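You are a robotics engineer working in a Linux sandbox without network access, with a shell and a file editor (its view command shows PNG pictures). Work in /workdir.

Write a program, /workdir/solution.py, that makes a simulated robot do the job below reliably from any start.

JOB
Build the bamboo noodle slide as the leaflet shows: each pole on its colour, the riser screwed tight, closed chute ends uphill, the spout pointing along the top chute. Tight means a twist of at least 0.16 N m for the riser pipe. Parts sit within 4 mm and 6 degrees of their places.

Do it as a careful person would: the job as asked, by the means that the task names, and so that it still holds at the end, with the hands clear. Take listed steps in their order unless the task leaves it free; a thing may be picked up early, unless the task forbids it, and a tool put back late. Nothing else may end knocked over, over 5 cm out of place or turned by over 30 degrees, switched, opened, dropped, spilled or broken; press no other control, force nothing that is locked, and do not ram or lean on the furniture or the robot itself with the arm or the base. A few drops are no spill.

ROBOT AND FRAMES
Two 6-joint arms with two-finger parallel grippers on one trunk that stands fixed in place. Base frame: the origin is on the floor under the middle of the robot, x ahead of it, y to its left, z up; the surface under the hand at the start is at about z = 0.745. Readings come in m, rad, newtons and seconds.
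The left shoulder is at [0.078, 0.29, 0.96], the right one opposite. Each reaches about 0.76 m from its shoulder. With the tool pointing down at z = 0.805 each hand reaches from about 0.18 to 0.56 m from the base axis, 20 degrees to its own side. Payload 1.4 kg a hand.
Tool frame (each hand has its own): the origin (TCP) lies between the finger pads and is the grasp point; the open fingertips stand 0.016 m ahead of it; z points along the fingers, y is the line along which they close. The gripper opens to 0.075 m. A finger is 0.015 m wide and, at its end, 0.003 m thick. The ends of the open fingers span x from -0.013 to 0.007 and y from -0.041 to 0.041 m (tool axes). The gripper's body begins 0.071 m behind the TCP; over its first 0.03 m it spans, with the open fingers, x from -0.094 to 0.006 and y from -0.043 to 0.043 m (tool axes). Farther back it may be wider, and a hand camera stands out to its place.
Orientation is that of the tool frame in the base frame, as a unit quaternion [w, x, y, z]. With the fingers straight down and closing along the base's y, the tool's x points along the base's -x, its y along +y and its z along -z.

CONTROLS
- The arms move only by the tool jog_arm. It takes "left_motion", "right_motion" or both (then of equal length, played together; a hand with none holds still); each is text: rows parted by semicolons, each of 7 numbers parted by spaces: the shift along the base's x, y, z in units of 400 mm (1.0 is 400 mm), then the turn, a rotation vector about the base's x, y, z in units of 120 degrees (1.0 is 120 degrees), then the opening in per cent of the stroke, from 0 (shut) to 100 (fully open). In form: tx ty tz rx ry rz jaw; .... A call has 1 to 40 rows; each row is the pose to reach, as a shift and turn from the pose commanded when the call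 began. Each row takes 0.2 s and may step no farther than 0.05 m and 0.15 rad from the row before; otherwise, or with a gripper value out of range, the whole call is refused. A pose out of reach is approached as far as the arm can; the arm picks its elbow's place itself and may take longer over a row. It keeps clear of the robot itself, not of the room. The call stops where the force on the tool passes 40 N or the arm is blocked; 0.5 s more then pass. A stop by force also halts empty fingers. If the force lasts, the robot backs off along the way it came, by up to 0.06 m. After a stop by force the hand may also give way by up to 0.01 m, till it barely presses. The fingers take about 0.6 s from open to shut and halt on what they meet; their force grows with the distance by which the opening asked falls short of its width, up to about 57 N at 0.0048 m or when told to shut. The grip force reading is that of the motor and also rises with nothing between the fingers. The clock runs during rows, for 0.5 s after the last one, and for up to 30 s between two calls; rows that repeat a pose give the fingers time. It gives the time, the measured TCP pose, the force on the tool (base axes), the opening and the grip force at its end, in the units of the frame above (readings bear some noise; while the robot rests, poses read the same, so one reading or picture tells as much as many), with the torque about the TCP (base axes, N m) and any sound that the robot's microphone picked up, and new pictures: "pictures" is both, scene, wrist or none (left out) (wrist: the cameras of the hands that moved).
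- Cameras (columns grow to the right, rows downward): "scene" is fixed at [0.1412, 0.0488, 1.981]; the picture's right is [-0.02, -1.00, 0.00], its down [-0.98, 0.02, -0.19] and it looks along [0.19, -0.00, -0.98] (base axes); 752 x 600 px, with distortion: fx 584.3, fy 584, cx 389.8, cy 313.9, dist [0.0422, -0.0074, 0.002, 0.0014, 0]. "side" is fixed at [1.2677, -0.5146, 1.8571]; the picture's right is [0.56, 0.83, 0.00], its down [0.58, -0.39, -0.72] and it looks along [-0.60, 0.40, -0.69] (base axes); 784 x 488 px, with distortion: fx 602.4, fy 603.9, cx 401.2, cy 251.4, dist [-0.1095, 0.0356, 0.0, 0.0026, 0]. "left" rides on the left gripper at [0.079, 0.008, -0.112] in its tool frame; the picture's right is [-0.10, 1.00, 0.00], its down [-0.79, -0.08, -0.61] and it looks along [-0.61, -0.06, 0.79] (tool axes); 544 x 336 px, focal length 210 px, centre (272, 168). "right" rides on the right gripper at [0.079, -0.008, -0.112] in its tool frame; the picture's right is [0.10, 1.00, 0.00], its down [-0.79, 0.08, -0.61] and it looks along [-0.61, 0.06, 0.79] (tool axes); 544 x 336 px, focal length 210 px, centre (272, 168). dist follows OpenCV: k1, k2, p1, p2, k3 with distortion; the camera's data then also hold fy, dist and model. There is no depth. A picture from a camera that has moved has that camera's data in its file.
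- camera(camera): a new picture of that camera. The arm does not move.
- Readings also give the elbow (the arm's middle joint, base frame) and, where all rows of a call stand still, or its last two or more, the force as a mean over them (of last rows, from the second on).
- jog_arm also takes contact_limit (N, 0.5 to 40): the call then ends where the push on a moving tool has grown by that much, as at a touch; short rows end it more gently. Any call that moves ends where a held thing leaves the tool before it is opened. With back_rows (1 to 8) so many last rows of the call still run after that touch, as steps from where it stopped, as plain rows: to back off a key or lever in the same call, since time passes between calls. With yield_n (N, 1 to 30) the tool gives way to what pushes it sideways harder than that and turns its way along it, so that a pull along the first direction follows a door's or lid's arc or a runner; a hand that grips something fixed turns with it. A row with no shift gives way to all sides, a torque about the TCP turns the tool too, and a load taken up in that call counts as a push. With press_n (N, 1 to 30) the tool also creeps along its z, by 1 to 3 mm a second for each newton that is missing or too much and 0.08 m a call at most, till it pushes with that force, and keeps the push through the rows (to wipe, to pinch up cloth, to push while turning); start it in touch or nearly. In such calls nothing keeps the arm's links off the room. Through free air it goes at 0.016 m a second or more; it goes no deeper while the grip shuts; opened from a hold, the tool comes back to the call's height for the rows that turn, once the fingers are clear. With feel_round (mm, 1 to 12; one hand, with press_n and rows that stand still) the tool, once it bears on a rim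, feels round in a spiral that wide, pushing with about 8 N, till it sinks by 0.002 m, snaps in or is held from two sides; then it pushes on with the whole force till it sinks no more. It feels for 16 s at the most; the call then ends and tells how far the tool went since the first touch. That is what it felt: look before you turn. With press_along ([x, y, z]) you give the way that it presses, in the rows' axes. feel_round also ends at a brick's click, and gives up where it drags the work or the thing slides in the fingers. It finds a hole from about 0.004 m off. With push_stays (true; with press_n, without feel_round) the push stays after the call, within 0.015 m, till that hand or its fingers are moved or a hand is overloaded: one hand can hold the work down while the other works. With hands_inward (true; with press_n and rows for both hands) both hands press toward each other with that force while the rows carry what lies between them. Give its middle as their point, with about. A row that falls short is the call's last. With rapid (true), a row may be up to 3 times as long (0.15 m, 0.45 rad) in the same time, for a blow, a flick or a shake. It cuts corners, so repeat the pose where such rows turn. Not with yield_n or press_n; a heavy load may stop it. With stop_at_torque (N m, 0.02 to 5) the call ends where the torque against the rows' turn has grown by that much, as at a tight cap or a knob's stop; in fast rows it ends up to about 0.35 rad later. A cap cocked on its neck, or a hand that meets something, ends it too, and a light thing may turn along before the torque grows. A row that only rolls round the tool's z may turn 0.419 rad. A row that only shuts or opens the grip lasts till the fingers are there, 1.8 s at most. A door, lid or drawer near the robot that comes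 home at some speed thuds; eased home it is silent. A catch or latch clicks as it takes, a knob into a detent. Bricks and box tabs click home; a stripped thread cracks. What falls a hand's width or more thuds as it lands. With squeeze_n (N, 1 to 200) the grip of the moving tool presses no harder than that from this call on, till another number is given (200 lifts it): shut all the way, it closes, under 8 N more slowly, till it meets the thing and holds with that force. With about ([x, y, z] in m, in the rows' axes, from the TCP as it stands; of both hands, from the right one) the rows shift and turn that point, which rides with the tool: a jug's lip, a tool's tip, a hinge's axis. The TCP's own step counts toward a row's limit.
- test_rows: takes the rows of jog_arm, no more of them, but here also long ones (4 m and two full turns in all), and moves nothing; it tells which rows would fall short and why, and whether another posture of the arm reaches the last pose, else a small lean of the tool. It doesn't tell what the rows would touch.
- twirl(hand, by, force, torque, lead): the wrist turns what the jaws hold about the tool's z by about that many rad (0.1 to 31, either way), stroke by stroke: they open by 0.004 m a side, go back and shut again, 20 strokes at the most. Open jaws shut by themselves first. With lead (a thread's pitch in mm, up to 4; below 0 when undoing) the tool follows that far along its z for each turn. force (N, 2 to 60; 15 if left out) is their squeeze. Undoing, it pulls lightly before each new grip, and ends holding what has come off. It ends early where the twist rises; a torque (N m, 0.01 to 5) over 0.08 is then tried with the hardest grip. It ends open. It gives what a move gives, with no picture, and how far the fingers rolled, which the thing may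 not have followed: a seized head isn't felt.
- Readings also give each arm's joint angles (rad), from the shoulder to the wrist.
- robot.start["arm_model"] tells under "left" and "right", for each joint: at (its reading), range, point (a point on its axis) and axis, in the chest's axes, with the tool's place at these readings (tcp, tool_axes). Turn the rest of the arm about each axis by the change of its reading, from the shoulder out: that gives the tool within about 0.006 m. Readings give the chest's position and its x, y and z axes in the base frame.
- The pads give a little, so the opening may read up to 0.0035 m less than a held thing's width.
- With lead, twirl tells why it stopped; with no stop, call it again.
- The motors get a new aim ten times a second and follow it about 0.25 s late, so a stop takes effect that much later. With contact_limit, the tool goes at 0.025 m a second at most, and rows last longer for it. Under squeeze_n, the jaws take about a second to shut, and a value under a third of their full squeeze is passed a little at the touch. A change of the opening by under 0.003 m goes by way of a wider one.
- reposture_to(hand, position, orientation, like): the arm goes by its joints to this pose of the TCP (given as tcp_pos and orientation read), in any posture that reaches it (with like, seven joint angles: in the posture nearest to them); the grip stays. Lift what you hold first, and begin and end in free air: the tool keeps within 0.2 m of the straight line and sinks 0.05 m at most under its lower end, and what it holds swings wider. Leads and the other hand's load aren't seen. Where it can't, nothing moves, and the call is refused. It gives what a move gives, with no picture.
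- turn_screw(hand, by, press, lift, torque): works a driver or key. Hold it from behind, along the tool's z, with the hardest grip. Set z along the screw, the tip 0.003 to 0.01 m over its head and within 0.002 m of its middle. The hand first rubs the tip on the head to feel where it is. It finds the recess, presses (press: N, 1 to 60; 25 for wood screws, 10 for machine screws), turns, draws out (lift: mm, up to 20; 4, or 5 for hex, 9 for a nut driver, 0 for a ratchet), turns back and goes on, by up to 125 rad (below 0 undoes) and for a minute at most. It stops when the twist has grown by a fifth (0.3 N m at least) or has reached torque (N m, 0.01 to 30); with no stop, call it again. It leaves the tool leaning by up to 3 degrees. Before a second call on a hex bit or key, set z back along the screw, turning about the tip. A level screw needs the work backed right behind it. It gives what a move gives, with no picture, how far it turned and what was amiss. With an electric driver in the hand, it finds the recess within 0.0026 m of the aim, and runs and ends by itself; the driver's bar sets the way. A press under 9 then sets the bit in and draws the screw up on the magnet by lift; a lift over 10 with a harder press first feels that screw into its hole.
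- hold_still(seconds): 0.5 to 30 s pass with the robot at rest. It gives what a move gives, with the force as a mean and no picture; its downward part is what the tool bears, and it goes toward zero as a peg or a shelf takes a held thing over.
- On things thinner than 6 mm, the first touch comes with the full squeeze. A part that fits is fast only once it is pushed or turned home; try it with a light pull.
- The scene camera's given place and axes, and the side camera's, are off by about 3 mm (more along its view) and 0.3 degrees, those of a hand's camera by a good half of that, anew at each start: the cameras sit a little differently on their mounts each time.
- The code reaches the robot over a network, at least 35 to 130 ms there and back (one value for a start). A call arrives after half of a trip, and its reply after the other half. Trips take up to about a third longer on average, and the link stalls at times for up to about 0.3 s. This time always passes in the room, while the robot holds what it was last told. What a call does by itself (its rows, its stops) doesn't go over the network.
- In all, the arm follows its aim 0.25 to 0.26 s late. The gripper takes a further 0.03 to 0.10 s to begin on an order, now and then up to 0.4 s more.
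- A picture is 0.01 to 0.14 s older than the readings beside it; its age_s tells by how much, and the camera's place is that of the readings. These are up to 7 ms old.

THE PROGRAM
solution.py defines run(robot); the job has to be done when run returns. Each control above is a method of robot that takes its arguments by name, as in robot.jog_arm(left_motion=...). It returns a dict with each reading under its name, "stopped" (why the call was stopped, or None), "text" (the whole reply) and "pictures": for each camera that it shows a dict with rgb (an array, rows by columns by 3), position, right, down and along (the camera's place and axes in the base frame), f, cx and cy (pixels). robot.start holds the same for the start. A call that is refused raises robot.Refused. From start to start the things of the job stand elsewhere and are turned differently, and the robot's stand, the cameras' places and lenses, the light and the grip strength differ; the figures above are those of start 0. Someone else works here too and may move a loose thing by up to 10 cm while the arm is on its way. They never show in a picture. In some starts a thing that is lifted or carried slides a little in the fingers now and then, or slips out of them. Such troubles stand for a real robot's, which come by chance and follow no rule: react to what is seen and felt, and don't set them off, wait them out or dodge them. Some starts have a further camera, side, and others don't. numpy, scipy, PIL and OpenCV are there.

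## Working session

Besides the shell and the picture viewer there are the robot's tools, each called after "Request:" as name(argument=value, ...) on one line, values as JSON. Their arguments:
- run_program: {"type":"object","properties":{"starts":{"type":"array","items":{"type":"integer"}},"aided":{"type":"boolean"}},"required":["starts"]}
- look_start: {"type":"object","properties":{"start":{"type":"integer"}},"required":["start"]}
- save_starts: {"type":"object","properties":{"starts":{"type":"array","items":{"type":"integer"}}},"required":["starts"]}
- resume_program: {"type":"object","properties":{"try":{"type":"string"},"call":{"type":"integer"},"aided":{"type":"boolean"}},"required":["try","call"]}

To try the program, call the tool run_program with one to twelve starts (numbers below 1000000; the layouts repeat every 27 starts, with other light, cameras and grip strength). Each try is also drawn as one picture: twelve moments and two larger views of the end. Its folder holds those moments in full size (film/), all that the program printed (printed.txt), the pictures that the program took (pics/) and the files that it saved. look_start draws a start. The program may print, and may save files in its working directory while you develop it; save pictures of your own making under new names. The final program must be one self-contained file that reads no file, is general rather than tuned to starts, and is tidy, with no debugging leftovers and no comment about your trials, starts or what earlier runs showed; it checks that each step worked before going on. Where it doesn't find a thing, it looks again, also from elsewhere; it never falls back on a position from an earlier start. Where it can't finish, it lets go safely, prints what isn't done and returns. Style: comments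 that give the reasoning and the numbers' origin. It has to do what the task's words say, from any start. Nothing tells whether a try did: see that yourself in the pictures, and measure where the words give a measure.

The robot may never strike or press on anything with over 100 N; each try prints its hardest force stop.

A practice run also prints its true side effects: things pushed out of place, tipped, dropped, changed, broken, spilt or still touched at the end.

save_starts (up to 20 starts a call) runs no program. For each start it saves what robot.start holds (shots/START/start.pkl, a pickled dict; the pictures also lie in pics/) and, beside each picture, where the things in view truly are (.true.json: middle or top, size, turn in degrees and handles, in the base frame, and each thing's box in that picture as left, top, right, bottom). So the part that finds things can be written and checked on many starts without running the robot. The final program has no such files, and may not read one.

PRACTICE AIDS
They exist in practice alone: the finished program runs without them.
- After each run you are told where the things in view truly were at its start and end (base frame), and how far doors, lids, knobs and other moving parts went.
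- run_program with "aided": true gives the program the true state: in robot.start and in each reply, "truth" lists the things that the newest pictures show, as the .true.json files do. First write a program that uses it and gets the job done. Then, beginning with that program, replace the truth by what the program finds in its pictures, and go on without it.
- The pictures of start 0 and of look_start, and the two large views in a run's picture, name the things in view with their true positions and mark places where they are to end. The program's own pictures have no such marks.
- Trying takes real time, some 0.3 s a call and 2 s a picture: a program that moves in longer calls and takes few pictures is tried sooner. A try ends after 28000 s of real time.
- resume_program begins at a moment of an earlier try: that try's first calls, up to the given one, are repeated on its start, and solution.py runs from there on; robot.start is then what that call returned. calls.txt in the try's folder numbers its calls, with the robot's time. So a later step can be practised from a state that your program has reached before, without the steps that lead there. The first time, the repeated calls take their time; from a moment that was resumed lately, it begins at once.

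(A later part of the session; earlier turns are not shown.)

```bash
cd /workdir && cat m/75_hands.py m/55_sites.py m/70_rig.py
```

```text
# ---------------------------------------------------------------------------------------- handling

class Hands(Lookout):
    """Takes parts and puts them down."""

    def check_load(self, arm, *others):
        """Looks how the part lies in the fingers now; it can slide along the pads at any time."""
        part = arm.load
        slack = part.own(spread(0.009, 0.001, 0.009, 0.06, 0.15, 0.03), arm.pose())
        part.loosen(slack / 64)
        views = self.look(arm.name, *others)
        say('load', part.name, untwist(part.T @ arm.grip.T), tally(part, views), arm.width)
        return tally(part, views)[1] < 60 or self.confirm(part, views, slack)

    def rise(self, arm):
        """Lifts the hand by RISE, and by the centimetre that it sags where it can reach that."""
        extra = 0.012 * arm.solve(shift(z=RISE + 0.012) @ arm.pose(), 0.02)[1]
        self.glide(arm, shift(z=RISE + extra) @ arm.pose())

    def reach_for(self, part, hold):
        """Brings the open fingers round the part. Gives the pose that the tool should have there."""
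        arm, grip, planned = hold.arm, hold.grip, part.pose()

        def tool():
            return part.pose() @ hold.copy @ grip.T

        arm.opening = grip.opening
        self.travel(arm, arm.solve(shift(*hold.way_in) @ tool())[0])
        part.loosen(part.lying(0.0015, 0.015))
        views = self.look(arm.name)
        say('pregrasp', part.name, tally(part, views), untwist(inv(planned) @ part.pose()))
        if not self.confirm(part, views, part.lying(0.012, 0.2)):
            self.relocate(part, views)
            raise Trouble("the %s is not where it was" % part.name)
        if norm(apply(part.pose(), part.kind.shape.points) - apply(planned, part.kind.shape.points)).max() > 0.012:
            raise Trouble("the %s has moved" % part.name)
        # It comes in by stages, each of which makes up for the lag of the one before.
        self.step(arm, shift(*0.55 * hold.way_in) @ tool())
        self.look(arm.name)
        self.step(arm, shift(*0.15 * hold.way_in) @ tool())
        self.settle(arm, tool(), 0.0015)
        say('at', untwist(inv(tool()) @ arm.pose()), arm.force)
        if math.dist(arm.pose()[:3, 3], tool()[:3, 3]) > 0.005:
            self.glide(arm, shift(*hold.way_in) @ arm.pose())
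            raise Trouble("the hand does not get to the %s" % part.name)
        return tool()

    def shove(self, body, hold, way):
        """Slides a thing along the bench and lets go of it there."""
        arm, grip = hold.arm, hold.grip
        self.reach_for(body, hold)
        # The tub has 3 mm of headroom under the shelf. Held fast, it would tilt with the hand and wedge.
        self.jaws(arm, grip.width + 0.005 if body is self.world.tub else 0.0, squeeze_n=200)
        start, push, gone = arm.pose(), 0.0, 0.0
        try:
            # The push grows only as long as the thing does not follow.
            while gone < norm(way) - 0.003 and push < 22:
                q = arm.solve(shift(*unit(way) * min(gone + 0.008, norm(way))) @ start)[0]
                self.ease(arm, q + arm.give(q, push * unit(way)))
                before, gone = gone, (arm.pose() - start)[:3, 3] @ unit(way)
                say(' shove', push, gone, (arm.pose() - start)[:3, 3] * 1e3, rotvec(arm.pose() @ inv(start)) / DEG, arm.force)
                push += 1.5 * (gone < before + 0.002)
        finally:
            self.ease(arm, arm.q)
            self.jaws(arm, grip.opening)
            body.lay(shift(*(arm.pose() - start)[:2, 3]) @ body.pose(), 0.003, 0.02)
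            self.glide(arm, shift(*hold.way_in) @ arm.pose())
        views = self.look(arm.name, *self.fixed)
        say('SHOVED', body.name, tally(body, views), body.T[:3, 3], heading(body.T))
        if not self.confirm(body, views, body.lying(0.01, 0.06)):
            self.relocate(body, views)

    def take(self, part, hold):
        arm, grip, lies = hold.arm, hold.grip, self.reach_for(part, hold)
        self.jaws(arm, 0.0, squeeze_n=200)
        say('shut', arm.width, grip.width, arm.force)
        # The pads give by up to 3.5 mm.
        if not -0.005 < arm.width - grip.width < 0.003:
            self.jaws(arm, grip.opening)
            self.glide(arm, shift(*hold.way_in) @ arm.pose())
            part.loosen(part.lying(0.005, 0.1))
            raise Trouble("the %s does not lie well in the fingers" % part.name)
        # Shutting centres the part and squares it to the pads; along the pads it stays as it was.
        off = untwist(inv(arm.pose()) @ lies) * [1, 0, 1, 0, 1, 0]
        part.put(arm, arm.pose() @ twist(off) @ inv(grip.T), np.zeros((6, 6)))
        part.loosen(part.own(spread(0.0012, 0.0004, 0.0012, 0.03, 0.035, 0.04), arm.pose()))
        arm.load, arm.grip, part.site = part, grip, None
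        self.rise(arm)
        self.check_load(arm)

    def watch(self, arm, part, site, extra):
        """Brings this arm's camera to where it best tells how the part stands to its site."""
        world = self.world
        bodies = [part, site.support]
        target = apply(site.pose(), (0, 0, site.depth))
        q = np.vstack([viewpoints(world, arm, target, near, far, 0.03, extra, bodies) for near, far in ((0.13, 0.3), (0.3, 0.5))])[:14]
        A = site.doubt(part) * np.array([1, 1, 0.5, 0.03, 0.03, 0.03 * bool(part.kind.period)])[:, None]
        left = np.array([world.foresee(arm, posture, bodies, A) for posture in q])
        say('watch', len(q), np.sqrt(np.sort(left)[:1]), np.sqrt(np.trace(A @ world.belief.P @ A.T)))
        return self.travel_to_any(arm, q[np.argsort(left)])

    def put(self, part, site, hold):
        world, arm = self.world, hold.arm
        other = world.other(arm)

        def tool(height):
            return shift(z=height) @ site.pose() @ hold.copy @ inv(part.T)

        q, reached = arm.solve(tool(RISE), 0.01)
        if not reached:
            raise Trouble("the %s lies otherwise in the hand than planned" % part.name)
        self.travel(arm, q)
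        eyes = [arm.name]
        if site.support is None:
            self.check_load(arm)
            self.step(arm, tool(0.008))
            self.glide(arm, tool(-0.003), 0.005)
        else:
            site.support.loosen(site.support.wobble())
            self.check_load(arm, *self.fixed)
            self.check_board(self.views)
            self.step(arm, tool(site.depth + 0.013))
            later = [s for T in (tool(0), shift(*hold.way_in) @ tool(0)) for s in arm_solids(arm, arm.solve(T)[0], hold.grip.opening)]
            eyes += [other.name] * self.watch(other, part, site, later)
            self.insert(arm, site, tool, eyes)
        self.release(arm, site, hold.way_in, eyes)

    def insert(self, arm, site, tool, eyes):
        """Lowers the held part into its site. Pegs and pins find their holes from 2 mm off."""
        part = arm.load
        for attempt in range(5):
            if not self.check_load(arm, *eyes[1:]):
                raise Trouble("it cannot be seen how the %s lies in the hand" % part.name)
            self.step(arm, tool(site.depth + 0.008))
            self.look(*eyes)
            # Steps that all lead down keep each joint on one side of its friction.
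            for height in (0.0045, 0.002, 0.002, 0.002):
                self.step(arm, tool(site.depth + height))
                say(' step', site.miss(part)[:3, 3] * 1e3)
                if height < 0.003 and norm(site.miss(part)[:2, 3]) < 0.001:
                    break
            A = site.doubt(part)  #dev
            say('hover', site.miss(part)[:2, 2] / DEG, np.sqrt(np.diag(A @ self.world.belief.P @ A.T))[:3] * 1e3)
            self.glide(arm, tool(max(site.depth - 0.011, -0.004)), 0.004)
            say(' first', site.miss(part)[:3, 3] * 1e3, arm.force)
            if site.miss(part)[2, 3] < site.depth - 0.003:
                if site.threaded:
                    return
                self.glide(arm, tool(-0.006), 0.005)
                self.check_load(arm, *eyes[1:])
                say(' down', site.miss(part)[:3, 3] * 1e3, arm.force)
                if site.miss(part)[2, 3] < max(0.003, site.depth / 3):
                    return
            self.glide(arm, tool(site.depth + 0.013))
            site.support.loosen(site.support.wobble())
        raise Trouble("the %s does not go in" % part.name)

    def release(self, arm, site, way_out, eyes):
        part = arm.load
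        # The command goes back to where the hand is, or the hand would jump as it opens.
        self.ease(arm, arm.q)
        at, arm.load = part.kind.like(part.pose(), site.pose()), None
        self.jaws(arm, arm.grip.opening)
        if site.support:
            part.put(site.support, at, spread([0.002] * 3, 0.02, 0.02, 0.03))
            part.site, slack = site, spread([0.006] * 3, 0.06, 0.06, 0.15)
            site.tries, site.tight, site.passed = site.tries + 1, False, False
        else:
            part.lay(levelled(at, site.pose(), part.kind.shape.middle), 0.002, 0.03)
            slack = part.lying(0.008, 0.2)
        self.glide(arm, shift(*way_out) @ arm.pose())
        views = self.look(*eyes)
        found = self.confirm(part, views, slack)
        m = site.miss(part)  #dev
        say('RESULT', part.name, 'site' if site.support else 'station', m[:3, 3] * 1e3, rotvec(m) / DEG, tally(part, views), found)
        if not found:
            self.relocate(part, views)
            raise Trouble("the %s did not stay where it was put" % part.name)

    def let_go(self, arm):
        """The last resort: lowers the load straight down till it rests on something, and opens."""
        height = apply(arm.load.pose(), arm.load.kind.shape.points)[:, 2].min() - TABLE_Z
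        with suppress(Trouble):
            self.glide(arm, shift(z=-height) @ arm.pose(), contact_limit=12)
        if arm.load:
            part, arm.load = arm.load, None
            part.put(None, part.pose(), part.lying(0.01, 0.1))
            self.jaws(arm, arm.grip.opening)
        self.glide(arm, arm.pose() @ shift(z=-BACK_OFF))
# ------------------------------------------------------------------------------------------- sites

class Site:
    """Where a part belongs: a pose on a support, and how far it slides down into it. Along the guided
    axes a peg or a fork leaves it no choice."""

    def __init__(self, support, local, depth=0.0, guided=(0, 1), threaded=False):
        self.support, self.local, self.depth, self.guided, self.threaded = support, local, depth, guided, threaded
        self.tries, self.tight, self.passed = 0, False, False

    def pose(self):
        return self.local if self.support is None else self.support.pose() @ self.local

    def on_board(self):
        """Its pose if all that lies under it were exactly in place."""
        return self.support.site.on_board() @ self.local if self.support.site else self.pose()

    def miss(self, part, frame=None):
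        """The part's pose in the site's frame, turned to the nearest of the ways that look alike."""
        return part.kind.like(inv(self.pose() if frame is None else frame) @ part.pose(), np.eye(4))

    def fits(self, part):
        """The task allows 4 mm and 6 degrees. Some of that is kept for errors of sight: less with each
        try, and none once the part has passed. Along a guided axis half of a miss is such an error."""
        if part.site is not self or self.threaded:
            return part.site is self and self.tight
        kept, middle = 0 if self.passed else max(1.2 - 0.2 * self.tries, 0), part.kind.shape.middle
        misses = np.array([self.miss(part), self.miss(part, self.on_board())])
        off = (apply(misses, middle) - middle) * [0.5 if axis in self.guided else 1 for axis in range(3)]
        return norm(off).max() < 0.004 - 0.0015 * kept and norm(rotvec(misses)).max() < (6 - 1.5 * kept) * DEG

    def doubt(self, part):
        """How the state moves the part against the site, as a twist about the part's foot."""
        J = part.jacobian() - (0 if self.support is None else self.support.jacobian())
        return adjoint(inv(part.pose())) @ J


# The leaflet's chutes in its order: the upper and the lower fork that each lies in, and how far the foot
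# of its closed end stands out uphill of the upper one, as measured in the leaflet's plan.
RUNS = {"medium": ("red", "post", 0.0487), "short": ("blue", "white", 0.0358), "long": ("yellow", "black", 0.0539)}


def chute_place(size):
    upper, lower, overhang = RUNS[size]
    a, b = (np.r_[PEGS.get(k, POST), POLE_LONG.get(k, POST_HIGH) + SADDLE_HIGH] for k in (upper, lower))
    slope = math.asin(unit(a - b)[2])
    # It rests on the downhill edge of each saddle, 11 mm from the saddle's middle.
    frame = shift(*a + 0.011 * math.tan(slope) * UP) @ turn(2, math.atan2(*(b - a)[1::-1])) @ turn(1, slope)
    return frame @ shift(CHUTE_LONG[size] / 2 - overhang / math.cos(slope))


@contextmanager
def as_built(steps):
    """Lets the parts of these steps seem to be in their sites for a while."""
    pairs = [(site, parts[k % len(parts)]) for step in steps for k, (site, parts) in enumerate(step)]
    now = [(part.parent, part.T) for _, part in pairs]
    for site, part in pairs:
        part.parent, part.T = site.support, site.local
    yield
    for (_, part), (parent, T) in zip(pairs, now):
        part.parent, part.T = parent, T


def leaflet_steps(world):
    """The leaflet's steps in order. Each lists its sites, and for each site the parts that fit it."""
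    board = world.board
    riser = [(Site(board, shift(*STUD, FLANGE_HIGH), STUD_HIGH - FLANGE_HIGH, threaded=True), [world.riser])]
    # The tall poles stand farthest away and come first, so that no hand has to reach over a near one.
    order = sorted(PEGS, key=POLE_LONG.get, reverse=True)
    ways = {c: turn(2, heading(chute_place(size))) for size, run in RUNS.items() for c in run[:2]}
    poles = [(Site(board, shift(*PEGS[c]), PEG_HIGH), [world.poles[c]]) for c in order]
    forks = [(Site(world.poles[c], shift(z=POLE_LONG[c]) @ ways[c], PIN_HIGH), world.forks) for c in order]
    tub = [(Site(board, shift(*TUB_SEAT), 0.008, ()), [world.tub])]
    # The strainer hangs by its rim. Its cone only comes near the tub's wall on the last 8 mm.
    strainer = [(Site(world.tub, shift(z=TUB_HIGH - STRAINER_HIGH + RIM_THICK), 0.008, ()), [world.strainer])]
    chutes = [[(Site(board, chute_place(size), 0.01, (1,)), [world.chutes[size]])] for size in RUNS]
    spout = [(Site(world.riser, shift(z=RISER_LONG) @ turn(2, heading(chute_place("long"))), NIPPLE_HIGH), [world.spout])]
    return [riser, poles, forks, tub, strainer, *chutes, spout]
# ------------------------------------------------------------------------------------------ moving

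class Trouble(Exception):
    """A step did not go as planned."""


class Halt(Trouble):
    """Things are not as they are believed to be, so that going on would do harm."""


def paced(arm, postures, stride):
    """Rows along a fine row of postures. None is longer than its stride or than jog_arm allows."""
    T = arm.as_read(postures)
    rows = np.max([span(postures[:-1], postures[1:]) / stride, norm(np.diff(T[:, :3, 3], axis=0)) / 0.045,
                   norm(rotvec(T[1:] @ inv(T[:-1]))) / 0.13], 0)
    time = np.r_[0, np.cumsum(rows + 1e-9)]
    ticks = np.linspace(0, time[-1], math.ceil(time[-1]) + 1)[1:]
    return np.stack([np.interp(ticks, time, joint) for joint in postures.T], -1)


def viewpoints(world, arm, target, near, far, margin, extra=(), through=(), steep=-0.2, count=2000):
    """Postures in free air from which the hand's camera has the point in clear sight."""
    rng = np.random.default_rng(arm.camera.looks)
    x, y = target[:2] - arm.shoulder[:2, 3]
    tool = aim(math.atan2(y, x) + rng.uniform(-1.5, 1.5, count), rng.uniform(-0.7, 1.4, count),
               rng.uniform(-1.8, 1.8, count) * rng.uniform(0, 1, count))
    # The fingers fill the lower half of the picture.
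    ray = unit(np.c_[rng.uniform(-0.6, 0.6, count), rng.uniform(-0.5, -0.2, count), np.ones(count)])
    ray = (tool @ arm.camera.T)[:, :3, :3] @ ray[..., None] * rng.uniform(near, far, (count, 1, 1))
    eye = target - ray[..., 0]
    tool[:, :3, 3] = eye - tool[:, :3, :3] @ arm.camera.T[:3, 3]
    q, ok = arm.solve(tool, 0.15)
    ok &= unit(ray[..., 0])[:, 2] < -steep
    ok[ok] = Room(world, arm, extra=extra).gap(q[ok], arm.opening, load_balls(arm)) > margin
    line = eye[ok, None] + ray[ok, None, :, 0] * np.linspace(0.05, 0.9, 24)[:, None]
    return q[ok][gaps(Room(world, arm, through).opaque, line, 0.0).min(-1) > 0.002]


class Rig:
    """Moves the robot and takes its pictures, and keeps the world up to date with both."""

    def __init__(self, robot):
        self.robot, self.world = robot, World(robot.start)
        self.fixed = [name for name, camera in self.world.cameras.items() if camera.parent is None]
        self.views, self.stops = [], 0

    def shoot(self, name):
        return self.world.view(name, self.robot.camera(camera=name)["pictures"][name])

    def look(self, *names):
        self.views = [self.world.observe(self.shoot(name)) for name in names]
        return self.views

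    def jog(self, arm, postures, **options):
        # The last row is repeated so that the arm is at rest when it is read.
        postures = np.vstack([postures, postures[-1:]])
        while len(postures):
            here, poses = arm.as_read(arm.aimed), arm.as_read(postures[:40])
            turns = rotvec(poses @ inv(here))
            n = max(1, np.cumprod(norm(turns) < 2.6).sum())
            rows = np.c_[(poses[:n, :3, 3] - here[:3, 3]) / 0.4, turns[:n] / (120 * DEG),
                         np.full(n, 100 * arm.opening / STROKE)]
            text = ";".join(" ".join("%.6f" % value for value in row) for row in rows)
            reply = self.robot.jog_arm(**{arm.name + "_motion": text}, **options)
            self.world.read(reply)
            arm.aimed, postures = postures[n - 1], postures[n:]
            stop = reply["stopped"]
            if stop:
                arm.aimed = arm.q
            if arm.load and (arm.width < arm.grip.width / 2 - 0.002 or "left the tool" in (stop or "")):
                part, arm.load = arm.load, None
                part.lose()
                self.jaws(arm, arm.grip.opening)
                raise Trouble("the %s has left the fingers" % part.name)
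            if stop:
                # All ways are planned to be free. One stop can be friction; three tell of something unseen.
                self.stops += 1
                raise (Trouble if self.stops < 3 else Halt)("the %s arm was stopped: %s" % (arm.name, stop))

    def jaws(self, arm, opening, **options):
        arm.opening = min(opening, STROKE)
        self.jog(arm, [arm.aimed], **options)

    def ease(self, arm, q):
        self.jog(arm, paced(arm, np.linspace(arm.aimed, q, 9), 0.008))

    def glide(self, arm, T, stride=0.012, **options):
        """Moves the tool along a straight line."""
        start = arm.links(arm.aimed)[6]
        q, ok = arm.solve(np.array([between(start, T, share) for share in np.linspace(0, 1, 17)]), 0.0)
        if not ok[1:].all():
            raise Trouble("a straight move is out of the %s arm's reach" % arm.name)
        self.jog(arm, paced(arm, q, stride), **options)

    def step(self, arm, T):
        """Glides to T and adds to the command what friction has held the arm back by so far."""
        arm.aimed = arm.q
        self.glide(arm, T)

    def settle(self, arm, T, tolerance):
        for _ in range(3):
            there = math.dist(arm.pose()[:3, 3], T[:3, 3]) < tolerance and norm(rotvec(T @ inv(arm.pose()))) < 0.025
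            # Friction reads as up to 12 N. Beyond that the hand touches something, and more steps would lean on it.
            if there or norm(arm.force) > 13:
                break
            self.step(arm, T)

    def travel(self, arm, goal):
        """Moves to a posture by a way that keeps off everything; slowly where it is narrow."""
        room, load = Room(self.world, arm), load_balls(arm)
        opening = arm.width if arm.load else arm.opening
        way = route(room, arm.aimed, goal, opening, load)
        if way is None:
            raise Trouble("the %s arm finds no free way" % arm.name)
        rows = []
        for a, b in zip(way, way[1:]):
            fine = np.linspace(a, b, int(span(a, b) / 0.006) + 2)
            gap = minimum_filter1d(room.gap(fine, opening, load), 9)
            rows += list(paced(arm, fine, np.clip(1.2 * gap[1:], 0.012, 0.05))) + [b] * int(gap[-1] < 0.03)
        self.jog(arm, rows)

    def park(self, arm):
        """Folds the arm to its own side, out of the fixed cameras' sight of the bench."""
        rest = np.array([1.3 * arm.side, -0.6, 2.1, 0.9, 0, 0])
        if span(arm.aimed, rest) > 0.02:
            self.travel(arm, rest)

    def travel_to_any(self, arm, postures):
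        for q in postures[:4]:
            if route(Room(self.world, arm), arm.aimed, q, arm.opening, load_balls(arm)) is not None:
                self.travel(arm, q)
                return True
        return False

    def glance(self, arm, target, near=0.2, far=0.33, through=()):
        """Takes the hand's camera to a place near its present one from which it sees the point."""
        # Parts that are not known may lie anywhere on the bench.
        low = [block((0.15, -1, 0.6), (2, 1, TABLE_Z + 0.03))]
        q = viewpoints(self.world, arm, np.asarray(target, float), near, far, 0.035, low, through, steep=0.5)
        moved_there = self.travel_to_any(arm, q[np.argsort(span(arm.q, q))[::max(1, len(q) // 12)]][1:])
        return self.look(arm.name) if moved_there else []
```

```bash
cd /workdir && cat m/72_lookout.py m/50_world.py; cat x/full.py x/common.py rec.py
```

```text
# ----------------------------------------------------------------------------------------- looking

def tally(body, views):
    """Edge points of the body that the pictures confirm, and those that they ought to show."""
    return np.sum([view.seen.get(body, (0, 0)) for view in views], 0)


class Lookout(Rig):
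    """Finds the things and keeps track of them."""

    def confirm(self, body, views, slack):
        """Whether the pictures show the body where it is believed, or else within the slack of that."""
        hits, count = tally(body, views)
        if hits >= 0.55 * count:
            T = slipped(self.world, body, views, slack)
            if T is None:
                return True
            say('slipped', body.name, untwist(inv(body.pose()) @ T))
        else:
            found = refit(self.world, body, views, slack)
            say('refit', body.name, hits, count, found[1:], untwist(inv(body.pose()) @ found.T))
            if found.edges < max(0.55, hits / count + 0.1):
                return hits >= 0.4 * count
            T = found.T
        body.put(body.parent, body.kind.like(T, body.pose()), slack / 50)
        for view in views:
            self.world.observe(view)
        return True

    def overview(self):
        for arm in self.world.arms:
            self.park(arm)
        return self.look(*self.fixed)

    def peer(self, target, **how):
        """A close picture of the point by the nearer hand, or else by the other."""
        for arm in sorted(self.world.arms, key=lambda arm: math.dist(arm.shoulder[:3, 3], target)):
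            self.park(self.world.other(arm))
            views = self.glance(arm, target, **how)
            if views:
                break
        return views

    def survey(self):
        """Finds the things from above, then looks at them from close by, which also trues the arms."""
        world = self.world
        left, right = world.arms
        for arm in world.arms:
            self.park(arm)
        if not find(world, world.board, [self.shoot(name) for name in self.fixed], area=((0.2, -0.25), (0.55, 0.4))):
            self.hunt(world.board)
        find_all(world, self.look(*self.fixed))
        if world.rack.T is None:
            self.hunt(world.rack)
        views = self.look(*self.fixed)
        board, rack = world.board.pose(), world.rack.pose()
        for arm, targets in ((left, apply(board, [(0, 0.1, 0.02), (0.05, 0.4, 0.02), (0.22, 0.25, 0.02), (0.2, 0, 0.02)])),
                             (right, [apply(board, (0, -0.1, 0.02)),
                                      *apply(rack, [(-0.2, 0, 0.04), (0, -0.14, 0.03), (0.11, 0, 0.03), (0.05, 0.14, 0.03)])])):
            for target in targets:
                views += self.glance(arm, target, far=0.4)
            self.park(arm)
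        find_all(world, views)
        world.surveying = False
        say('missing', [b.name for b in world.things if b.T is None])

    def follow(self, plate, views):
        """Searches for the board or the rack with all that stands on it. Tells whether it has moved."""
        was, plate.T = plate.T, None
        found = search(self.world, plate, views, area=around(was[:3, 3]), yaws=(heading(was) - 0.6, heading(was) + 0.6))
        plate.T = was
        if not convincing(found) or math.dist(found.T[:3, 3], was[:3, 3]) < 0.008:
            return False
        say('follow', plate.name, untwist(inv(was) @ found.T), found[1:])
        plate.lay(found.T, 0.005, 0.02)
        self.look(*self.fixed)
        return True

    def check_board(self, views):
        """All ways lead round the board, so nothing moves on while its place is in doubt."""
        board = self.world.board
        if self.confirm(board, views, board.lying(0.008, 0.03)):
            return
        if self.follow(board, views + self.look(*self.fixed)):
            raise Trouble("the board has moved")
        hits, count = tally(board, self.views)
        if hits < 0.2 * count:
            raise Halt("the board is not where it was")

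    def locate(self, part, views, area):
        """Searches the area for a part that may have fallen, and makes sure of it from close by."""
        world, middle = self.world, part.kind.shape.middle
        guess, part.lost_at = search_fallen(world, part, views, area), None
        if not convincing(guess, 0.25):
            return False
        at = apply(guess.T, middle)
        close = self.peer(at) + self.peer(at)
        found = search_fallen(world, part, views[-4:] + close, around(at, 0.06))
        mark(world, 'locate')
        say('locate', part.name, at, len(close), found[1:], found.T is not None and (apply(found.T, middle), found.T[:3, 2]))
        if convincing(found, 0.5):
            part.lay(found.T, 0.003, 0.03)
            part.loosen(part.own(spread(0, 0, 0.001, 0.02, 0.02, 0), shift(*part.middle())))
            part.ends_seen = 0.0
            self.look(*[view.camera.name for view in close[-1:]], *self.fixed)
        return part.T is not None

    def relocate(self, body, views):
        """Searches for a thing that the pictures do not show in its place."""
        world, plates = self.world, (self.world.board, self.world.rack)
        if body.root() in plates and (self.follow(body.root(), views + self.look(*self.fixed)) or body in plates):
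            return
        views, site = views + self.overview(), body.site
        for rider in world.known():
            if rider.parent is body:
                rider.put(None, rider.pose(), rider.lying(0.005, 0.05))
                rider.site = None
        body.lose()
        if self.locate(body, views, around(body.lost_at)) and site and site.support.T is not None:
            # It may turn out to be in its site after all.
            if norm(site.miss(body)[:2, 3]) < 0.005 and abs(site.miss(body)[2, 3]) < site.depth:
                body.put(site.support, body.kind.like(body.pose(), site.pose()), 9 * spread([0.0005] * 3, [0.008] * 3))
                body.site = site

    def hunt(self, part):
        """Searches for a missing part: from above, then by hand, first where nothing could be seen."""
        world, views = self.world, self.overview()
        cells = np.c_[tuple(grid(*(np.arange(a + 0.03, b, 0.03) for a, b in zip(*BENCH_AREA))))]
        cells = np.c_[cells, level_under(world, cells) + 0.015]
        centre = cells.mean(0) if world.board.T is None else world.board.T[:3, 3]
        want, fresh, area = np.exp(-(norm(cells - centre) / 0.45) ** 4), views, BENCH_AREA
        if world.leaflet.T is not None:
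            behind = apply(inv(world.leaflet.T), cells)
            want[(behind[:, 0] > 0) & (np.abs(behind[:, 1]) < 0.23)] = 0
        near = norm(cells[:, None] - cells) < 0.05
        for _ in range(14):
            if fresh and (find(world, part, fresh) or (part.kind.balls is not None and self.locate(part, fresh, area))):
                return
            for view in fresh:
                P = apply(inv(view.T), cells)
                want[view.shows(P) & (world.rays(view, world.scenery()).at(view.pixels(P))[0] > P[:, 2] - 0.01)] *= 0.2
            k = np.argmax(near @ want)
            want[near[k]] *= 0.3
            fresh, area = self.peer(cells[k], far=0.4), around(cells[k], 0.2)
            say('hunt', part.name, cells[k], len(fresh))
        raise Trouble("the %s is not found" % part.name)

    def examine(self, body):
        """Looks at a thing from close by, and searches for it if it is not there."""
        body.loosen(body.wobble())
        views = self.peer(body.middle(), near=0.16, through=[body])
        say('examine', body.name, tally(body, views))
        if views and not self.confirm(body, views, body.lying(0.012, 0.15) + 25 * body.wobble()):
            self.relocate(body, views)

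    def inspect(self):
        """Looks from above whether all is still where it was."""
        views = self.overview()
        low = []  #dev
        for body in self.world.known():
            hits, count = tally(body, views)
            if body in (self.world.board, self.world.rack) and hits < 0.4 * count and self.follow(body, views):
                return self.inspect()
            low += ['%s %d/%d' % (body.name, hits, count)] * bool(hits < 0.5 * count)  #dev
            if count > 20 and hits < 0.25 * count and body is not self.world.leaflet:
                self.examine(body)
        say('inspect', low)
        for part in self.world.things:
            if part.lost_at is not None:
                self.locate(part, views, around(part.lost_at, 0.2))
        for chute in self.world.chutes.values():
            for view in views if chute.T is not None and chute.ends_seen < 4 else []:
                orient(self.world, chute, view)

    def check_chutes(self):
        """Looks at the ends of the loose chutes from close by till it is clear which chute is which,
        and which of its ends is the closed one."""
        world, views = self.world, list(self.views)
        loose = [c for c in world.chutes.values() if c.T is not None and c.site is None]
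        ends = sorted((apply(c.pose(), c.kind.balls[end, :3]) for c in loose for end in (0, -1)), key=lambda end: end[0])
        for end in ends * 2:
            lead, loose = sort_chutes(world, views), [c for c in world.chutes.values() if c.T is not None and c.site is None]
            say('chutes', lead, [c.ends_seen for c in loose])
            if lead > 30 and all(chute.ends_seen > 1.5 for chute in loose):
                return
            for view in self.peer(end, through=loose):
                views.append(view)
                for chute in loose:
                    orient(world, chute, view)
# ------------------------------------------------------------------------------------------- world

BENCH_SHAPE = Shape(box((0.15, -0.7, 0.7), (0.85, 1.0, TABLE_Z), "bench"))
SHELF = (-0.2, -0.44, 0.796), (0.166, 0.44, 0.858)      # the arms stand on it; it overhangs the bench
SHELF_SHAPE = Shape(box(*SHELF, "robot"))


class World:
    """The robot and the things around it, as far as they are known."""

    def __init__(self, start):
        self.belief = belief = Belief()
        self.arms = [Arm(belief, "left"), Arm(belief, "right")]
        self.read(start)
        self.surveying = True
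        self.cameras = {}
        for name, picture in start["pictures"].items():
            camera = self.cameras[name] = Body(belief, name)
            camera.grey, camera.greys, camera.looks = None, [], 0
            arm = {a.name: a for a in self.arms}.get(name)
            if arm:
                mount = inv(arm.as_read(arm.q)) @ given_pose(picture)
                camera.put(arm, arm.pose() @ mount, spread([0.002] * 3, [0.003] * 3))
                arm.camera = camera
            else:
                camera.put(None, given_pose(picture), spread(0.003, 0.003, 0.005, [0.004] * 3))
        self.board, self.rack, self.leaflet, self.riser, self.tub, self.strainer, self.spout = (
            Body(belief, name, kind()) for name, kind in (
                ("board", board_kind), ("rack", rack_kind), ("leaflet", leaflet_kind), ("riser", riser_kind),
                ("tub", tub_kind), ("strainer", strainer_kind), ("spout", spout_kind)))
        self.poles = {c: Body(belief, c + " pole", pole_kind(c)) for c in PEGS}
        self.chutes = {s: Body(belief, s + " chute", chute_kind(s)) for s in CHUTE_LONG}
        self.forks = [Body(belief, "fork", fork_kind()) for _ in PEGS]
        self.things = [self.board, self.rack, self.leaflet, self.riser, self.tub, self.strainer, self.spout,
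                       *self.poles.values(), *self.chutes.values(), *self.forks]
        for name, pipe in {**self.poles, "riser": self.riser}.items():
            pipe.parent, pipe.T = self.rack, shift(*RACK_SLOTS[name], RACK_THICK)
            pipe.loosen(spread(0.0007, 0.0007, 0.0003, 0.008, 0.008, 0))

    def read(self, reply):
        for arm in self.arms:
            arm.read(reply)

    def other(self, arm):
        return self.arms[arm is self.arms[0]]

    def known(self, but=()):
        return [b for b in self.things if b.root().T is not None and b not in but]

    def robot_shapes(self, camera):
        fingers = [f for arm in self.arms for f in arm.fingers()]
        return fingers + [s for arm in self.arms for s in arm.hull(arm is not camera.parent)]

    def rays(self, view, first):
        return Rays(view, first + view.robot + [(BENCH_SHAPE, np.eye(4)), (SHELF_SHAPE, np.eye(4))])

    def scenery(self, but=()):
        return [(b.kind.shape, b.pose()) for b in self.known(but)]

    def balance(self, view):
        """Learns the camera's colour for the bench: the commonest near-grey where it should be."""
        bare = self.rays(view, self.scenery()).image(6)[1] == BENCH
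        L = np.log(cv2.blur(view.rgb, (3, 3))[::6, ::6][bare] + 4)
        chroma, middle = -np.diff(L), np.zeros(2)
        for width in (0.22, 0.12, 0.07):
            near = (norm(chroma - middle) < width) & (L[:, 1] > 3.6) & (L[:, 1] < 5.2)
            if near.sum() < 30:
                break
            middle = np.median(chroma[near], 0)
        else:
            level = np.percentile(L[near, 1], 60)
            view.camera.greys.append((near.sum(), level + middle[0], level, level - middle[1]))
        greys = np.array(view.camera.greys or [(1, 4.4, 4.4, 4.4)])
        view.camera.grey = np.average(greys[:, 1:], 0, greys[:, 0]).astype(np.float32)

    def view(self, name, picture):
        view = View(picture, self.cameras[name])
        view.robot, view.camera.lens = self.robot_shapes(view.camera), view
        if len(view.camera.greys) < 8:
            self.balance(view)
        return view

    def observe(self, view):
        """Corrects the whole belief by a picture of the present moment."""
        camera, belief, bodies = view.camera, self.belief, self.known()
        taken = np.zeros(len(belief.P))
        camera.looks += 1
        reach, doubted = 30, set()
        for last in (False, False, False, True):
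            view.T, view.robot = camera.pose(), self.robot_shapes(camera)
            shapes = self.scenery()
            rays = self.rays(view, shapes)
            nodes = list(enumerate(bodies))
            if camera.parent and camera.looks <= 4:
                # Its own fingers show how a hand's camera sits on its mount.
                first = len(bodies) + 2 * self.arms.index(camera.parent)
                nodes += [(first, camera.parent), (first + 1, camera.parent)]
            pairs = [(node, Trace(rays, i, *(shapes + view.robot)[i])) for i, node in nodes if node not in doubted]
            pairs = [(node, trace) for node, trace in pairs if trace.count >= 8]
            if not pairs:
                return view
            back, moves = adjoint(inv(view.T)), camera.jacobian()
            step, loss, ys = align([t for _, t in pairs], [back @ (node.jacobian() - moves) for node, _ in pairs],
                                   belief.P, taken, reach)
            belief.correct(step - taken)
            taken = step
            widest = max(trace.reach for _, trace in pairs)
            reach = max(2, widest / 3)
            for (node, trace), y in zip(pairs, ys):
                hits, count = trace.confirmed(y)
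                view.seen[node] = hits, count
            failed = {node for node, _ in pairs if node in bodies and view.seen[node][0] < 0.3 * view.seen[node][1]}
            if widest < 4:
                if not failed:
                    break
                doubted |= failed
        belief.P -= loss
        belief.P = (belief.P + belief.P.T) / 2
        view.T = camera.pose()
        return view

    def foresee(self, arm, q, bodies, A):
        """The variance of A times the state that would be left after a look from this posture."""
        camera, known, P = arm.camera, self.known(), self.belief.P
        now, arm.q = arm.q, q
        view = copy.copy(camera.lens)
        view.T, view.robot = camera.pose(), self.robot_shapes(camera)
        rays, moves = self.rays(view, self.scenery()), camera.jacobian()
        arm.q = now
        for body in bodies:
            trace = Trace(rays, known.index(body), body.kind.shape, body.pose())
            if trace.count >= 8:
                JP = np.pad(adjoint(inv(view.T)) @ (body.jacobian() - moves), ((0, 1), (0, 0)))
                S, JP = JP @ P @ JP.T + trace.floor, JP @ P
                H = (trace.J.T * trace.weight * trace.telling / 2) @ trace.J
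                P = P - JP.T @ np.linalg.solve(np.eye(7) + H @ S, H) @ JP
        return np.trace(A @ P @ A.T)
def run(robot):
    rig=None
    try:
        rig=begin(robot);rig.build();rig.finish();w=rig.world
        for step in rig.steps:
            for site,parts in step:
                for p in parts:
                    if p.site is site: m=site.miss(p);say('FINAL',p.name,(m[:3,3]*1e3).round(1),(rotvec(m)/DEG).round(1))
    except Exception: note(traceback.format_exc());print(traceback.format_exc()[-600:])
    finally: done()
import traceback
def begin(robot,cls=Builder):
    if RESUME:
        spy=spy_on(robot,RESUME[0]);names=[d['name'] for d in pickle.loads(zlib.decompress(base64.b64decode(RESUME[1])))[1][2:6] if 'grey' in d]
        st=dict(robot.start);st['pictures']={c:robot.camera(camera=c)['pictures'][c] for c in names}
        spy.start=st;rig=cls(spy);restore(rig.world,base64.b64decode(RESUME[1]))
        for c in st['pictures']: rig.world.view(c,st['pictures'][c])
        return rig
    rig=cls(spy_on(robot));rig.survey();mark(rig.world,'surveyed');return rig
# ---- development recorder
import pickle,time,os,base64,zlib
np.set_printoptions(precision=4,suppress=True,linewidth=170,legacy='1.25')
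import re
def snap(w):
    nodes=w.belief.nodes;ix=lambda n:None if n is None else nodes.index(n);out=[]
    for n in nodes:
        d={k:v for k,v in n.__dict__.items() if k not in('belief','kind','parent','load','camera','index','found','lens','site')}
        if d.get('grip') is not None: d['grip']=tuple(d['grip'])
        for k in('parent','load'):
            if hasattr(n,k): d['@'+k]=ix(getattr(n,k))
        if getattr(n,'site',None): d['#site']=(ix(n.site.support),n.site.local)
        out.append(d)
    return zlib.compress(pickle.dumps((w.belief.P.astype(np.float64),out,{k:v for k,v in w.__dict__.items() if isinstance(v,(bool,int,float,str))})),1)
def restore(w,s):
    P,out,misc=pickle.loads(zlib.decompress(s));w.belief.P=P;nodes=w.belief.nodes;w.__dict__.update(misc)
    for n,d in zip(nodes,out):
        for k,v in d.items():
            if k[0]=='@': setattr(n,k[1:],None if v is None else nodes[v])
            elif k=='grip' and v is not None: n.grip=Grip(*v)
            elif k=='#site': n.site=min((s for st in getattr(w,'steps',None) or leaflet_steps(w) for s,_ in st if s.support is nodes[v[0]]),key=lambda s:np.abs(s.local-v[1]).sum())
            else: setattr(n,k,v)
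def overlay(w,view,sc=2,text=''):
    im=cv2.resize((255*(view.rgb[:,:,::-1]/255)**.7).astype(np.uint8),None,fx=sc,fy=sc,interpolation=cv2.INTER_CUBIC)
    sh=w.scenery();rays=w.rays(view,sh)
    for i,(s,T) in enumerate(sh):
        t=Trace(rays,i,s,T)
        if t.count:
            t.scan(2);ok=(np.minimum(2.5*t.score,1)*np.exp(-(t.offset/1.3)**2)).max(1)>.4
            for u,o,tl in zip(t.uv,ok,t.telling): cv2.circle(im,tuple(int(v) for v in((u+.5)*sc-.5)*16),12,(255,255,0) if o else (255,0,255) if tl else (160,160,160),-1,cv2.LINE_AA,4)
    cv2.putText(im,text,(4,14),0,.5,(0,255,255),1)
    return im
class Spy:
    """counts calls and logs them"""
    def __init__(s,robot,n=0):
        s._r=robot;s.n=n;s.start=robot.start;s.Refused=robot.Refused;s.t0=time.time();s.tr=0;s.f=open('trace.pkl','wb');s.rig=None;s.clock=0;s.pics=0
    def put(s,*a): pickle.dump(a,s.f);s.f.flush()
    def __getattr__(s,k):
        def f(**kw):
            t=time.time();r=getattr(s._r,k)(**kw);s.tr+=time.time()-t;s.n+=1;s.clock=r.get('clock',s.clock);s.pics+=len(r.get('pictures') or ())
            s.put('call',s.n,k,kw,{a:b for a,b in r.items() if a not in('pictures','scene','side','left','right')})
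            if k!='camera':
                t=[l for l in r['text'].split('\n') if not l.startswith(('clock','left_','right_','left joints','right joints','chest','truth'))]
                if t or r['stopped']: note('   [%d]'%s.n,k,{a:b for a,b in kw.items() if 'motion' not in a},'|'.join(t)[:300],'STOP:' if r['stopped'] else '',r['stopped'] or '')
            return r
        return f
def spy_on(robot,n=0):
    global SPY
    SPY=Spy(robot,n);old=World.observe
    def observe(w,view):
        before=snap(w);v=old(w,view);SPY.put('look',SPY.n,view.camera.name,before,snap(w),{b.name+str(b.index.start):c for b,c in v.seen.items()});return v
    World.observe=observe
    return SPY
LOG=[]
def note(*a):
    if not LOG: LOG.append(open('log.txt','w'))
    print(re.sub(r'(\d\.\d{4})\d+',r'\1',' '.join(map(str,a))),file=LOG[0],flush=True)
def say(*a): note('[%d %.0fs]'%(SPY.n,SPY.clock),*a)
def mark(w,tag): SPY.put('mark',SPY.n,tag,snap(w));say('MARK',tag)
def done(): say('real %.0f s, robot calls %.0f s, %d pics'%(time.time()-SPY.t0,SPY.tr,SPY.pics))
```

```bash
cd /workdir && ls runs | tail -8; for r in runs/022_*; do echo == $r; awk '/PLAN .*chute/{p=1} /PLAN (spout|tub|strainer|fork)/{p=0} p' $r/log.txt | grep -E "step|first|down|RESULT.*site|hover" | cut -c1-120 | head -40; done | head -170
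```

```text
021_start0
021_start7
022_start31
022_start35
022_start38
022_start39
022_start42
022_start44
== runs/022_start31
== runs/022_start35
[733 1328s]  step [-0.9794  0.603  12.1525]
[734 1329s]  step [-0.2439  0.3485 10.0521]
[734 1329s] hover [-0.2273  0.0682] [0.4759 0.4008 0.3189]
[735 1331s]  first [-1.0287 -0.5988  1.092 ] [-0.3 -0.3  0.2]
[738 1332s]  down [-1.6714 -0.8854  0.5452] [ 0.3 -0.8  3.5]
[743 1338s] RESULT medium chute site [-1.6031 -0.8435  0.5604] [-0.1203  0.4013  0.0824] [378.1838 452.    ] True
[789 1422s]  step [-0.8932 -0.7466  9.5415]
[790 1423s]  step [-1.1134 -0.0826 11.5631]
[791 1424s]  step [-2.0541  1.0651 10.9906]
[792 1425s]  step [-0.9686 -0.9456 10.6466]
[792 1425s] hover [-0.0052  0.2607] [0.5502 0.5092 0.4582]
[793 1427s]  first [-0.5996  0.0845  1.0727] [ 0.7 -2.  -0.3]
[796 1428s]  down [-0.1752  0.4822  0.8559] [ 1.3 -3.9  2.3]
[801 1435s] RESULT short chute site [-0.1169 -0.7525  0.7923] [-0.3387  0.0546  0.1797] [391.5623 448.    ] True
[851 1527s]  step [-1.3332 -0.1729 14.6834]
[852 1528s]  step [-2.1994 -0.2213 12.4665]
[853 1529s]  step [-1.6098 -0.6219 12.4725]
[854 1530s]  step [-1.4215 -0.4357 12.5074]
[854 1530s] hover [-0.1142 -0.1576] [0.7255 0.449  0.4322]
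[855 1532s]  first [0.4165 0.8044 2.6619] [ 0.  -1.3  0.5]
[858 1534s]  down [0.1971 3.3679 0.4009] [ 5.1 -7.   4.7]
[863 1540s] RESULT long chute site [0.9521 2.1916 0.2307] [0.2084 0.1084 0.0776] [390.4783 493.    ] True
== runs/022_start38
[758 1355s]  step [-2.4974  0.5949 14.2078]
[759 1356s]  step [-1.0176  0.5425 11.2692]
[760 1357s]  step [-0.8101  0.2781 11.3415]
[760 1357s] hover [-0.0698  0.0452] [0.4448 0.3596 0.2938]
[761 1360s]  first [-1.1927 -1.3564  0.9543] [-1.  -1.4  0.1]
[764 1361s]  down [-2.0915 -1.0187  0.2786] [ 0.7 -0.6  5.6]
[769 1366s] RESULT medium chute site [-1.5413 -1.026   0.206 ] [-0.9267  0.5708 -0.1792] [330.6662 453.    ] True
[795 1416s]  step [-1.6862  0.0953 14.5025]
[796 1418s]  step [-1.7312  0.5542 12.4959]
[797 1419s]  step [-1.2109 -0.0253 10.9222]
[798 1420s]  step [-1.0925 -0.0222 12.5038]
[798 1420s] hover [-0.0493 -0.265 ] [0.5432 0.5234 0.4111]
[799 1422s]  first [ 1.0272 -0.3317  0.8566] [ 0.7 -1.2 -0.4]
[802 1424s]  down [1.2958 0.7592 1.0046] [ 2.9 -3.9  2.7]
[807 1429s] RESULT short chute site [2.4084 0.1893 0.6524] [-0.8411 -0.0797 -0.3075] [301.6388 409.    ] True
[832 1471s]  step [-1.5022  0.2326 13.2215]
[833 1472s]  step [-0.7646  0.0777 10.7034]
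[833 1472s] hover [-0.1577  0.0739] [0.4345 0.3946 0.3118]
[834 1474s]  first [-0.2507 -0.5186  1.25  ] [-0.1  0.5  0.1]
[837 1475s]  down [-0.5883 -0.2316  0.6078] [0.7 1.3 4. ]
[842 1481s] RESULT short chute site [-0.327  -0.3461  0.6546] [-0.0235 -0.2105 -0.0736] [275.8474 369.    ] True
[888 1558s]  step [-2.2573  1.0863 17.5992]
[889 1559s]  step [-1.3729  0.0838 11.1057]
[890 1560s]  step [-1.5208  0.2489 10.7089]
[891 1561s]  step [-1.248  -0.0761 10.6064]
[891 1561s] hover [0.163  0.1772] [0.4968 0.3974 0.4083]
[892 1563s]  first [1.2079 1.7897 1.1961] [ 1.9 -0.2  1.2]
[895 1565s]  down [0.3772 3.835  1.4952] [ 2.6 -0.1  1.3]
[900 1571s] RESULT long chute site [0.4491 1.3466 0.7733] [0.0912 0.1761 0.6512] [262.5543 349.    ] True
== runs/022_start39
[735 1307s]  step [-0.8576 -0.4532 14.6756]
[736 1308s]  step [-1.7837  0.7097 12.6701]
[737 1309s]  step [-1.5305  0.8458 11.7925]
[738 1310s]  step [-1.4513  0.6392 11.812 ]
[738 1310s] hover [0.0367 0.1865] [0.473  0.4078 0.2908]
[739 1312s]  first [-2.282  -0.6982  1.0006] [ 1.1 -1.5  1.5]
[742 1313s]  down [-2.5303 -0.2761  0.5383] [0.2 0.2 4. ]
[747 1319s] RESULT medium chute site [-4.1201  0.0627  0.3023] [-0.0025  0.3974  0.073 ] [464.7625 539.    ] True
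[776 1366s]  step [-1.1853  0.6413 12.6701]
[777 1367s]  step [-2.0647  0.0469 12.5967]
[778 1368s]  step [-1.5308  0.0944 12.149 ]
[779 1369s]  step [-0.7784 -0.0648 10.2835]
[779 1369s] hover [-0.1889 -0.1949] [0.5191 0.4639 0.3277]
[780 1371s]  first [-2.1265 -1.8444  1.4485] [0.3 0.2 1.2]
[783 1372s]  down [-2.9989 -1.6972  0.7163] [0.2 0.2 4.3]
[788 1377s] RESULT medium chute site [-2.3931 -1.6326  0.8178] [0.1919 0.5349 0.0536] [334.1919 419.    ] True
[815 1429s]  step [-2.2136  0.0099 14.9604]
[816 1430s]  step [-1.439  -0.7818 11.1105]
[817 1431s]  step [-0.7622  0.0458 11.0915]
[817 1431s] hover [-0.0141  0.1682] [0.4363 0.4484 0.3752]
[818 1433s]  first [-0.2539 -0.1891  1.7209] [-0.7 -0.7 -0.3]
[821 1434s]  down [-1.67    1.8989  1.181 ] [ 0.5 -1.4  2.4]
[826 1439s] RESULT short chute site [-1.2129  0.3879  0.534 ] [-0.2541  0.0022 -0.3277] [329.1218 398.    ] True
[875 1522s]  step [-0.7796 -0.2825 17.5778]
[876 1522s]  step [-1.0089 -0.6002 12.4912]
[877 1523s]  step [-1.1004 -0.7604 10.2951]
[878 1524s]  step [-1.2554 -0.0722  9.7135]
[878 1524s] hover [0.0495 0.0656] [0.5182 0.4619 0.4646]
[879 1527s]  first [1.166  3.0353 1.4673] [ 1.9 -0.9  2.2]
[882 1528s]  down [1.4226 5.6054 1.0494] [ 1.4 -0.4  1.8]
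[887 1534s] RESULT long chute site [2.8046 3.9792 0.2405] [2.0037 0.6425 0.5722] [298.3396 358.    ] True
[914 1580s]  step [-2.2254  0.1724 14.9234]
[915 1581s]  step [-0.8907  0.521  14.5809]
[916 1582s]  step [-1.604  -0.5167  8.8514]
[917 1583s]  step [-1.4377 -0.3431  9.4745]
[917 1583s] hover [0.148  0.1048] [0.5097 0.4227 0.4124]
[918 1585s]  first [-0.221   1.4241  1.1986] [ 0.9 -1.   0.5]
[921 1586s]  down [-0.5558  5.2943  0.798 ] [ 2.5 -2.1  3.5]
[926 1591s] RESULT long chute site [0.3685 2.555  0.4014] [-0.0207  0.0983  0.0159] [346.1012 379.    ] True
== runs/022_start42
[730 1271s]  step [-2.9601 -0.612  11.6635]
[731 1272s]  step [ 0.1278 -0.4324  9.2844]
[731 1272s] hover [-0.0559 -0.0692] [0.5406 0.4707 0.3509]
[732 1274s]  first [-1.1405 -0.2105  2.5722] [ 0.8 -0.4  0.5]
[735 1275s]  down [-1.4335 -0.2572  0.2611] [ 0.3 -0.4  1.1]
[740 1281s] RESULT medium chute site [-1.5482 -0.2807  0.397 ] [ 0.2555  0.2482 -0.1093] [418.6879 600.    ] True
[768 1337s]  step [-1.5032  1.0911 15.2189]
[769 1338s]  step [-1.9145 -0.1947 12.9645]
[770 1339s]  step [ 0.0172  0.3355 12.2721]
[770 1339s] hover [-0.1349 -0.0979] [0.535  0.42   0.4277]
[771 1341s]  first [-0.5505  0.4723  5.7063] [ 1.2 -2.1  0.6]
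[774 1342s]  down [0.508  0.6243 2.0157] [ 0.4 -0.5  0.2]
[779 1347s] RESULT short chute site [ 1.3806 -0.1013  0.8737] [-0.4495 -0.0497 -0.2252] [329.49 435.  ] True
[824 1427s]  step [-1.8187 -0.0466 16.5608]
[825 1428s]  step [-1.75   -0.6144 12.8963]
[826 1430s]  step [-0.7141  0.4461 13.3948]
[826 1430s] hover [-0.3075 -0.2272] [0.5066 0.4558 0.4472]
[827 1432s]  first [2.0601 2.1525 1.4218] [ 2.7 -2.5  0.9]
[830 1433s]  down [4.3079 3.294  2.4773] [ 2.5 -2.8  2.2]
[835 1438s] RESULT long chute site [5.5751 1.1555 0.1768] [-0.3735 -0.0142 -0.3047] [365.722 477.   ] True
[863 1484s]  step [-1.8098 -0.8539 12.9213]
[864 1485s]  step [-1.0502 -0.9014 12.6233]
[865 1486s]  step [-1.9124  1.1483 13.4502]
[866 1487s]  step [-1.7788  0.5496 13.1984]
[866 1487s] hover [ 0.1    -0.2616] [0.5662 0.4521 0.461 ]
[867 1489s]  first [-0.7025  1.0891  0.6209] [1.2 1.4 0.8]
[870 1491s]  down [-0.9973  3.9396  1.0259] [2.6 1.8 2.4]
[875 1496s] RESULT long chute site [-0.3052  2.2805  0.9387] [ 0.4842  0.3024 -0.0429] [281.8589 392.    ] True
== runs/022_start44
[724 1334s]  step [-1.7848 -0.3017 13.6902]
[725 1335s]  step [-2.1695  0.3187 12.5992]
[726 1336s]  step [-2.6331 -0.2035 12.4582]
[727 1337s]  step [-1.4323 -0.2769 10.8078]
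[727 1337s] hover [-0.1699  0.1231] [0.4906 0.4241 0.3597]
[728 1339s]  first [-0.1314 -0.3104  1.1541] [ 1.2 -0.3  1.3]
[731 1340s]  down [-0.3008 -0.9523  0.6965] [ 1.  -2.   3.6]
[736 1346s] RESULT medium chute site [-0.3141 -1.3123  0.6334] [-0.9068  0.3208  0.0486] [357.5584 450.    ] True
[783 1435s]  step [-2.7919  0.9789 16.5203]
[784 1436s]  step [ 0.1087 -1.6079  8.4484]
[785 1437s]  step [-1.3428  0.0438 11.2637]
[786 1438s]  step [-1.2524 -0.0558 11.4053]
[786 1438s] hover [-0.017  0.106] [0.5176 0.4622 0.3986]
[787 1441s]  first [-0.0268  0.2111  1.5571] [ 2.  -3.6  2.6]
[790 1442s]  down [0.0211 0.4244 1.1711] [ 1.6 -3.6  1.9]
[795 1450s] RESULT short chute site [0.616  0.2545 0.7835] [-0.5462  0.0179 -0.3596] [366.4104 449.    ] True
[849 1554s]  step [-1.2271  0.1161 16.8933]
[850 1555s]  step [-2.0644 -0.3372 12.3869]
[851 1556s]  step [-1.8091  0.304  11.6565]
[852 1557s]  step [-1.6225  0.0859 11.8118]
[852 1557s] hover [-0.0356 -0.1233] [1.1356 0.4355 0.3958]
[853 1559s]  first [-0.3841  2.1988  1.169 ] [ 1.5 -2.4  1.7]
[856 1561s]  down [-0.493   4.4501  0.5922] [ 1.  -1.5  3.1]
[861 1566s] RESULT long chute site [-0.3415  1.9394  0.3261] [ 0.802   0.2065 -0.2884] [163.8881 223.    ] True
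```

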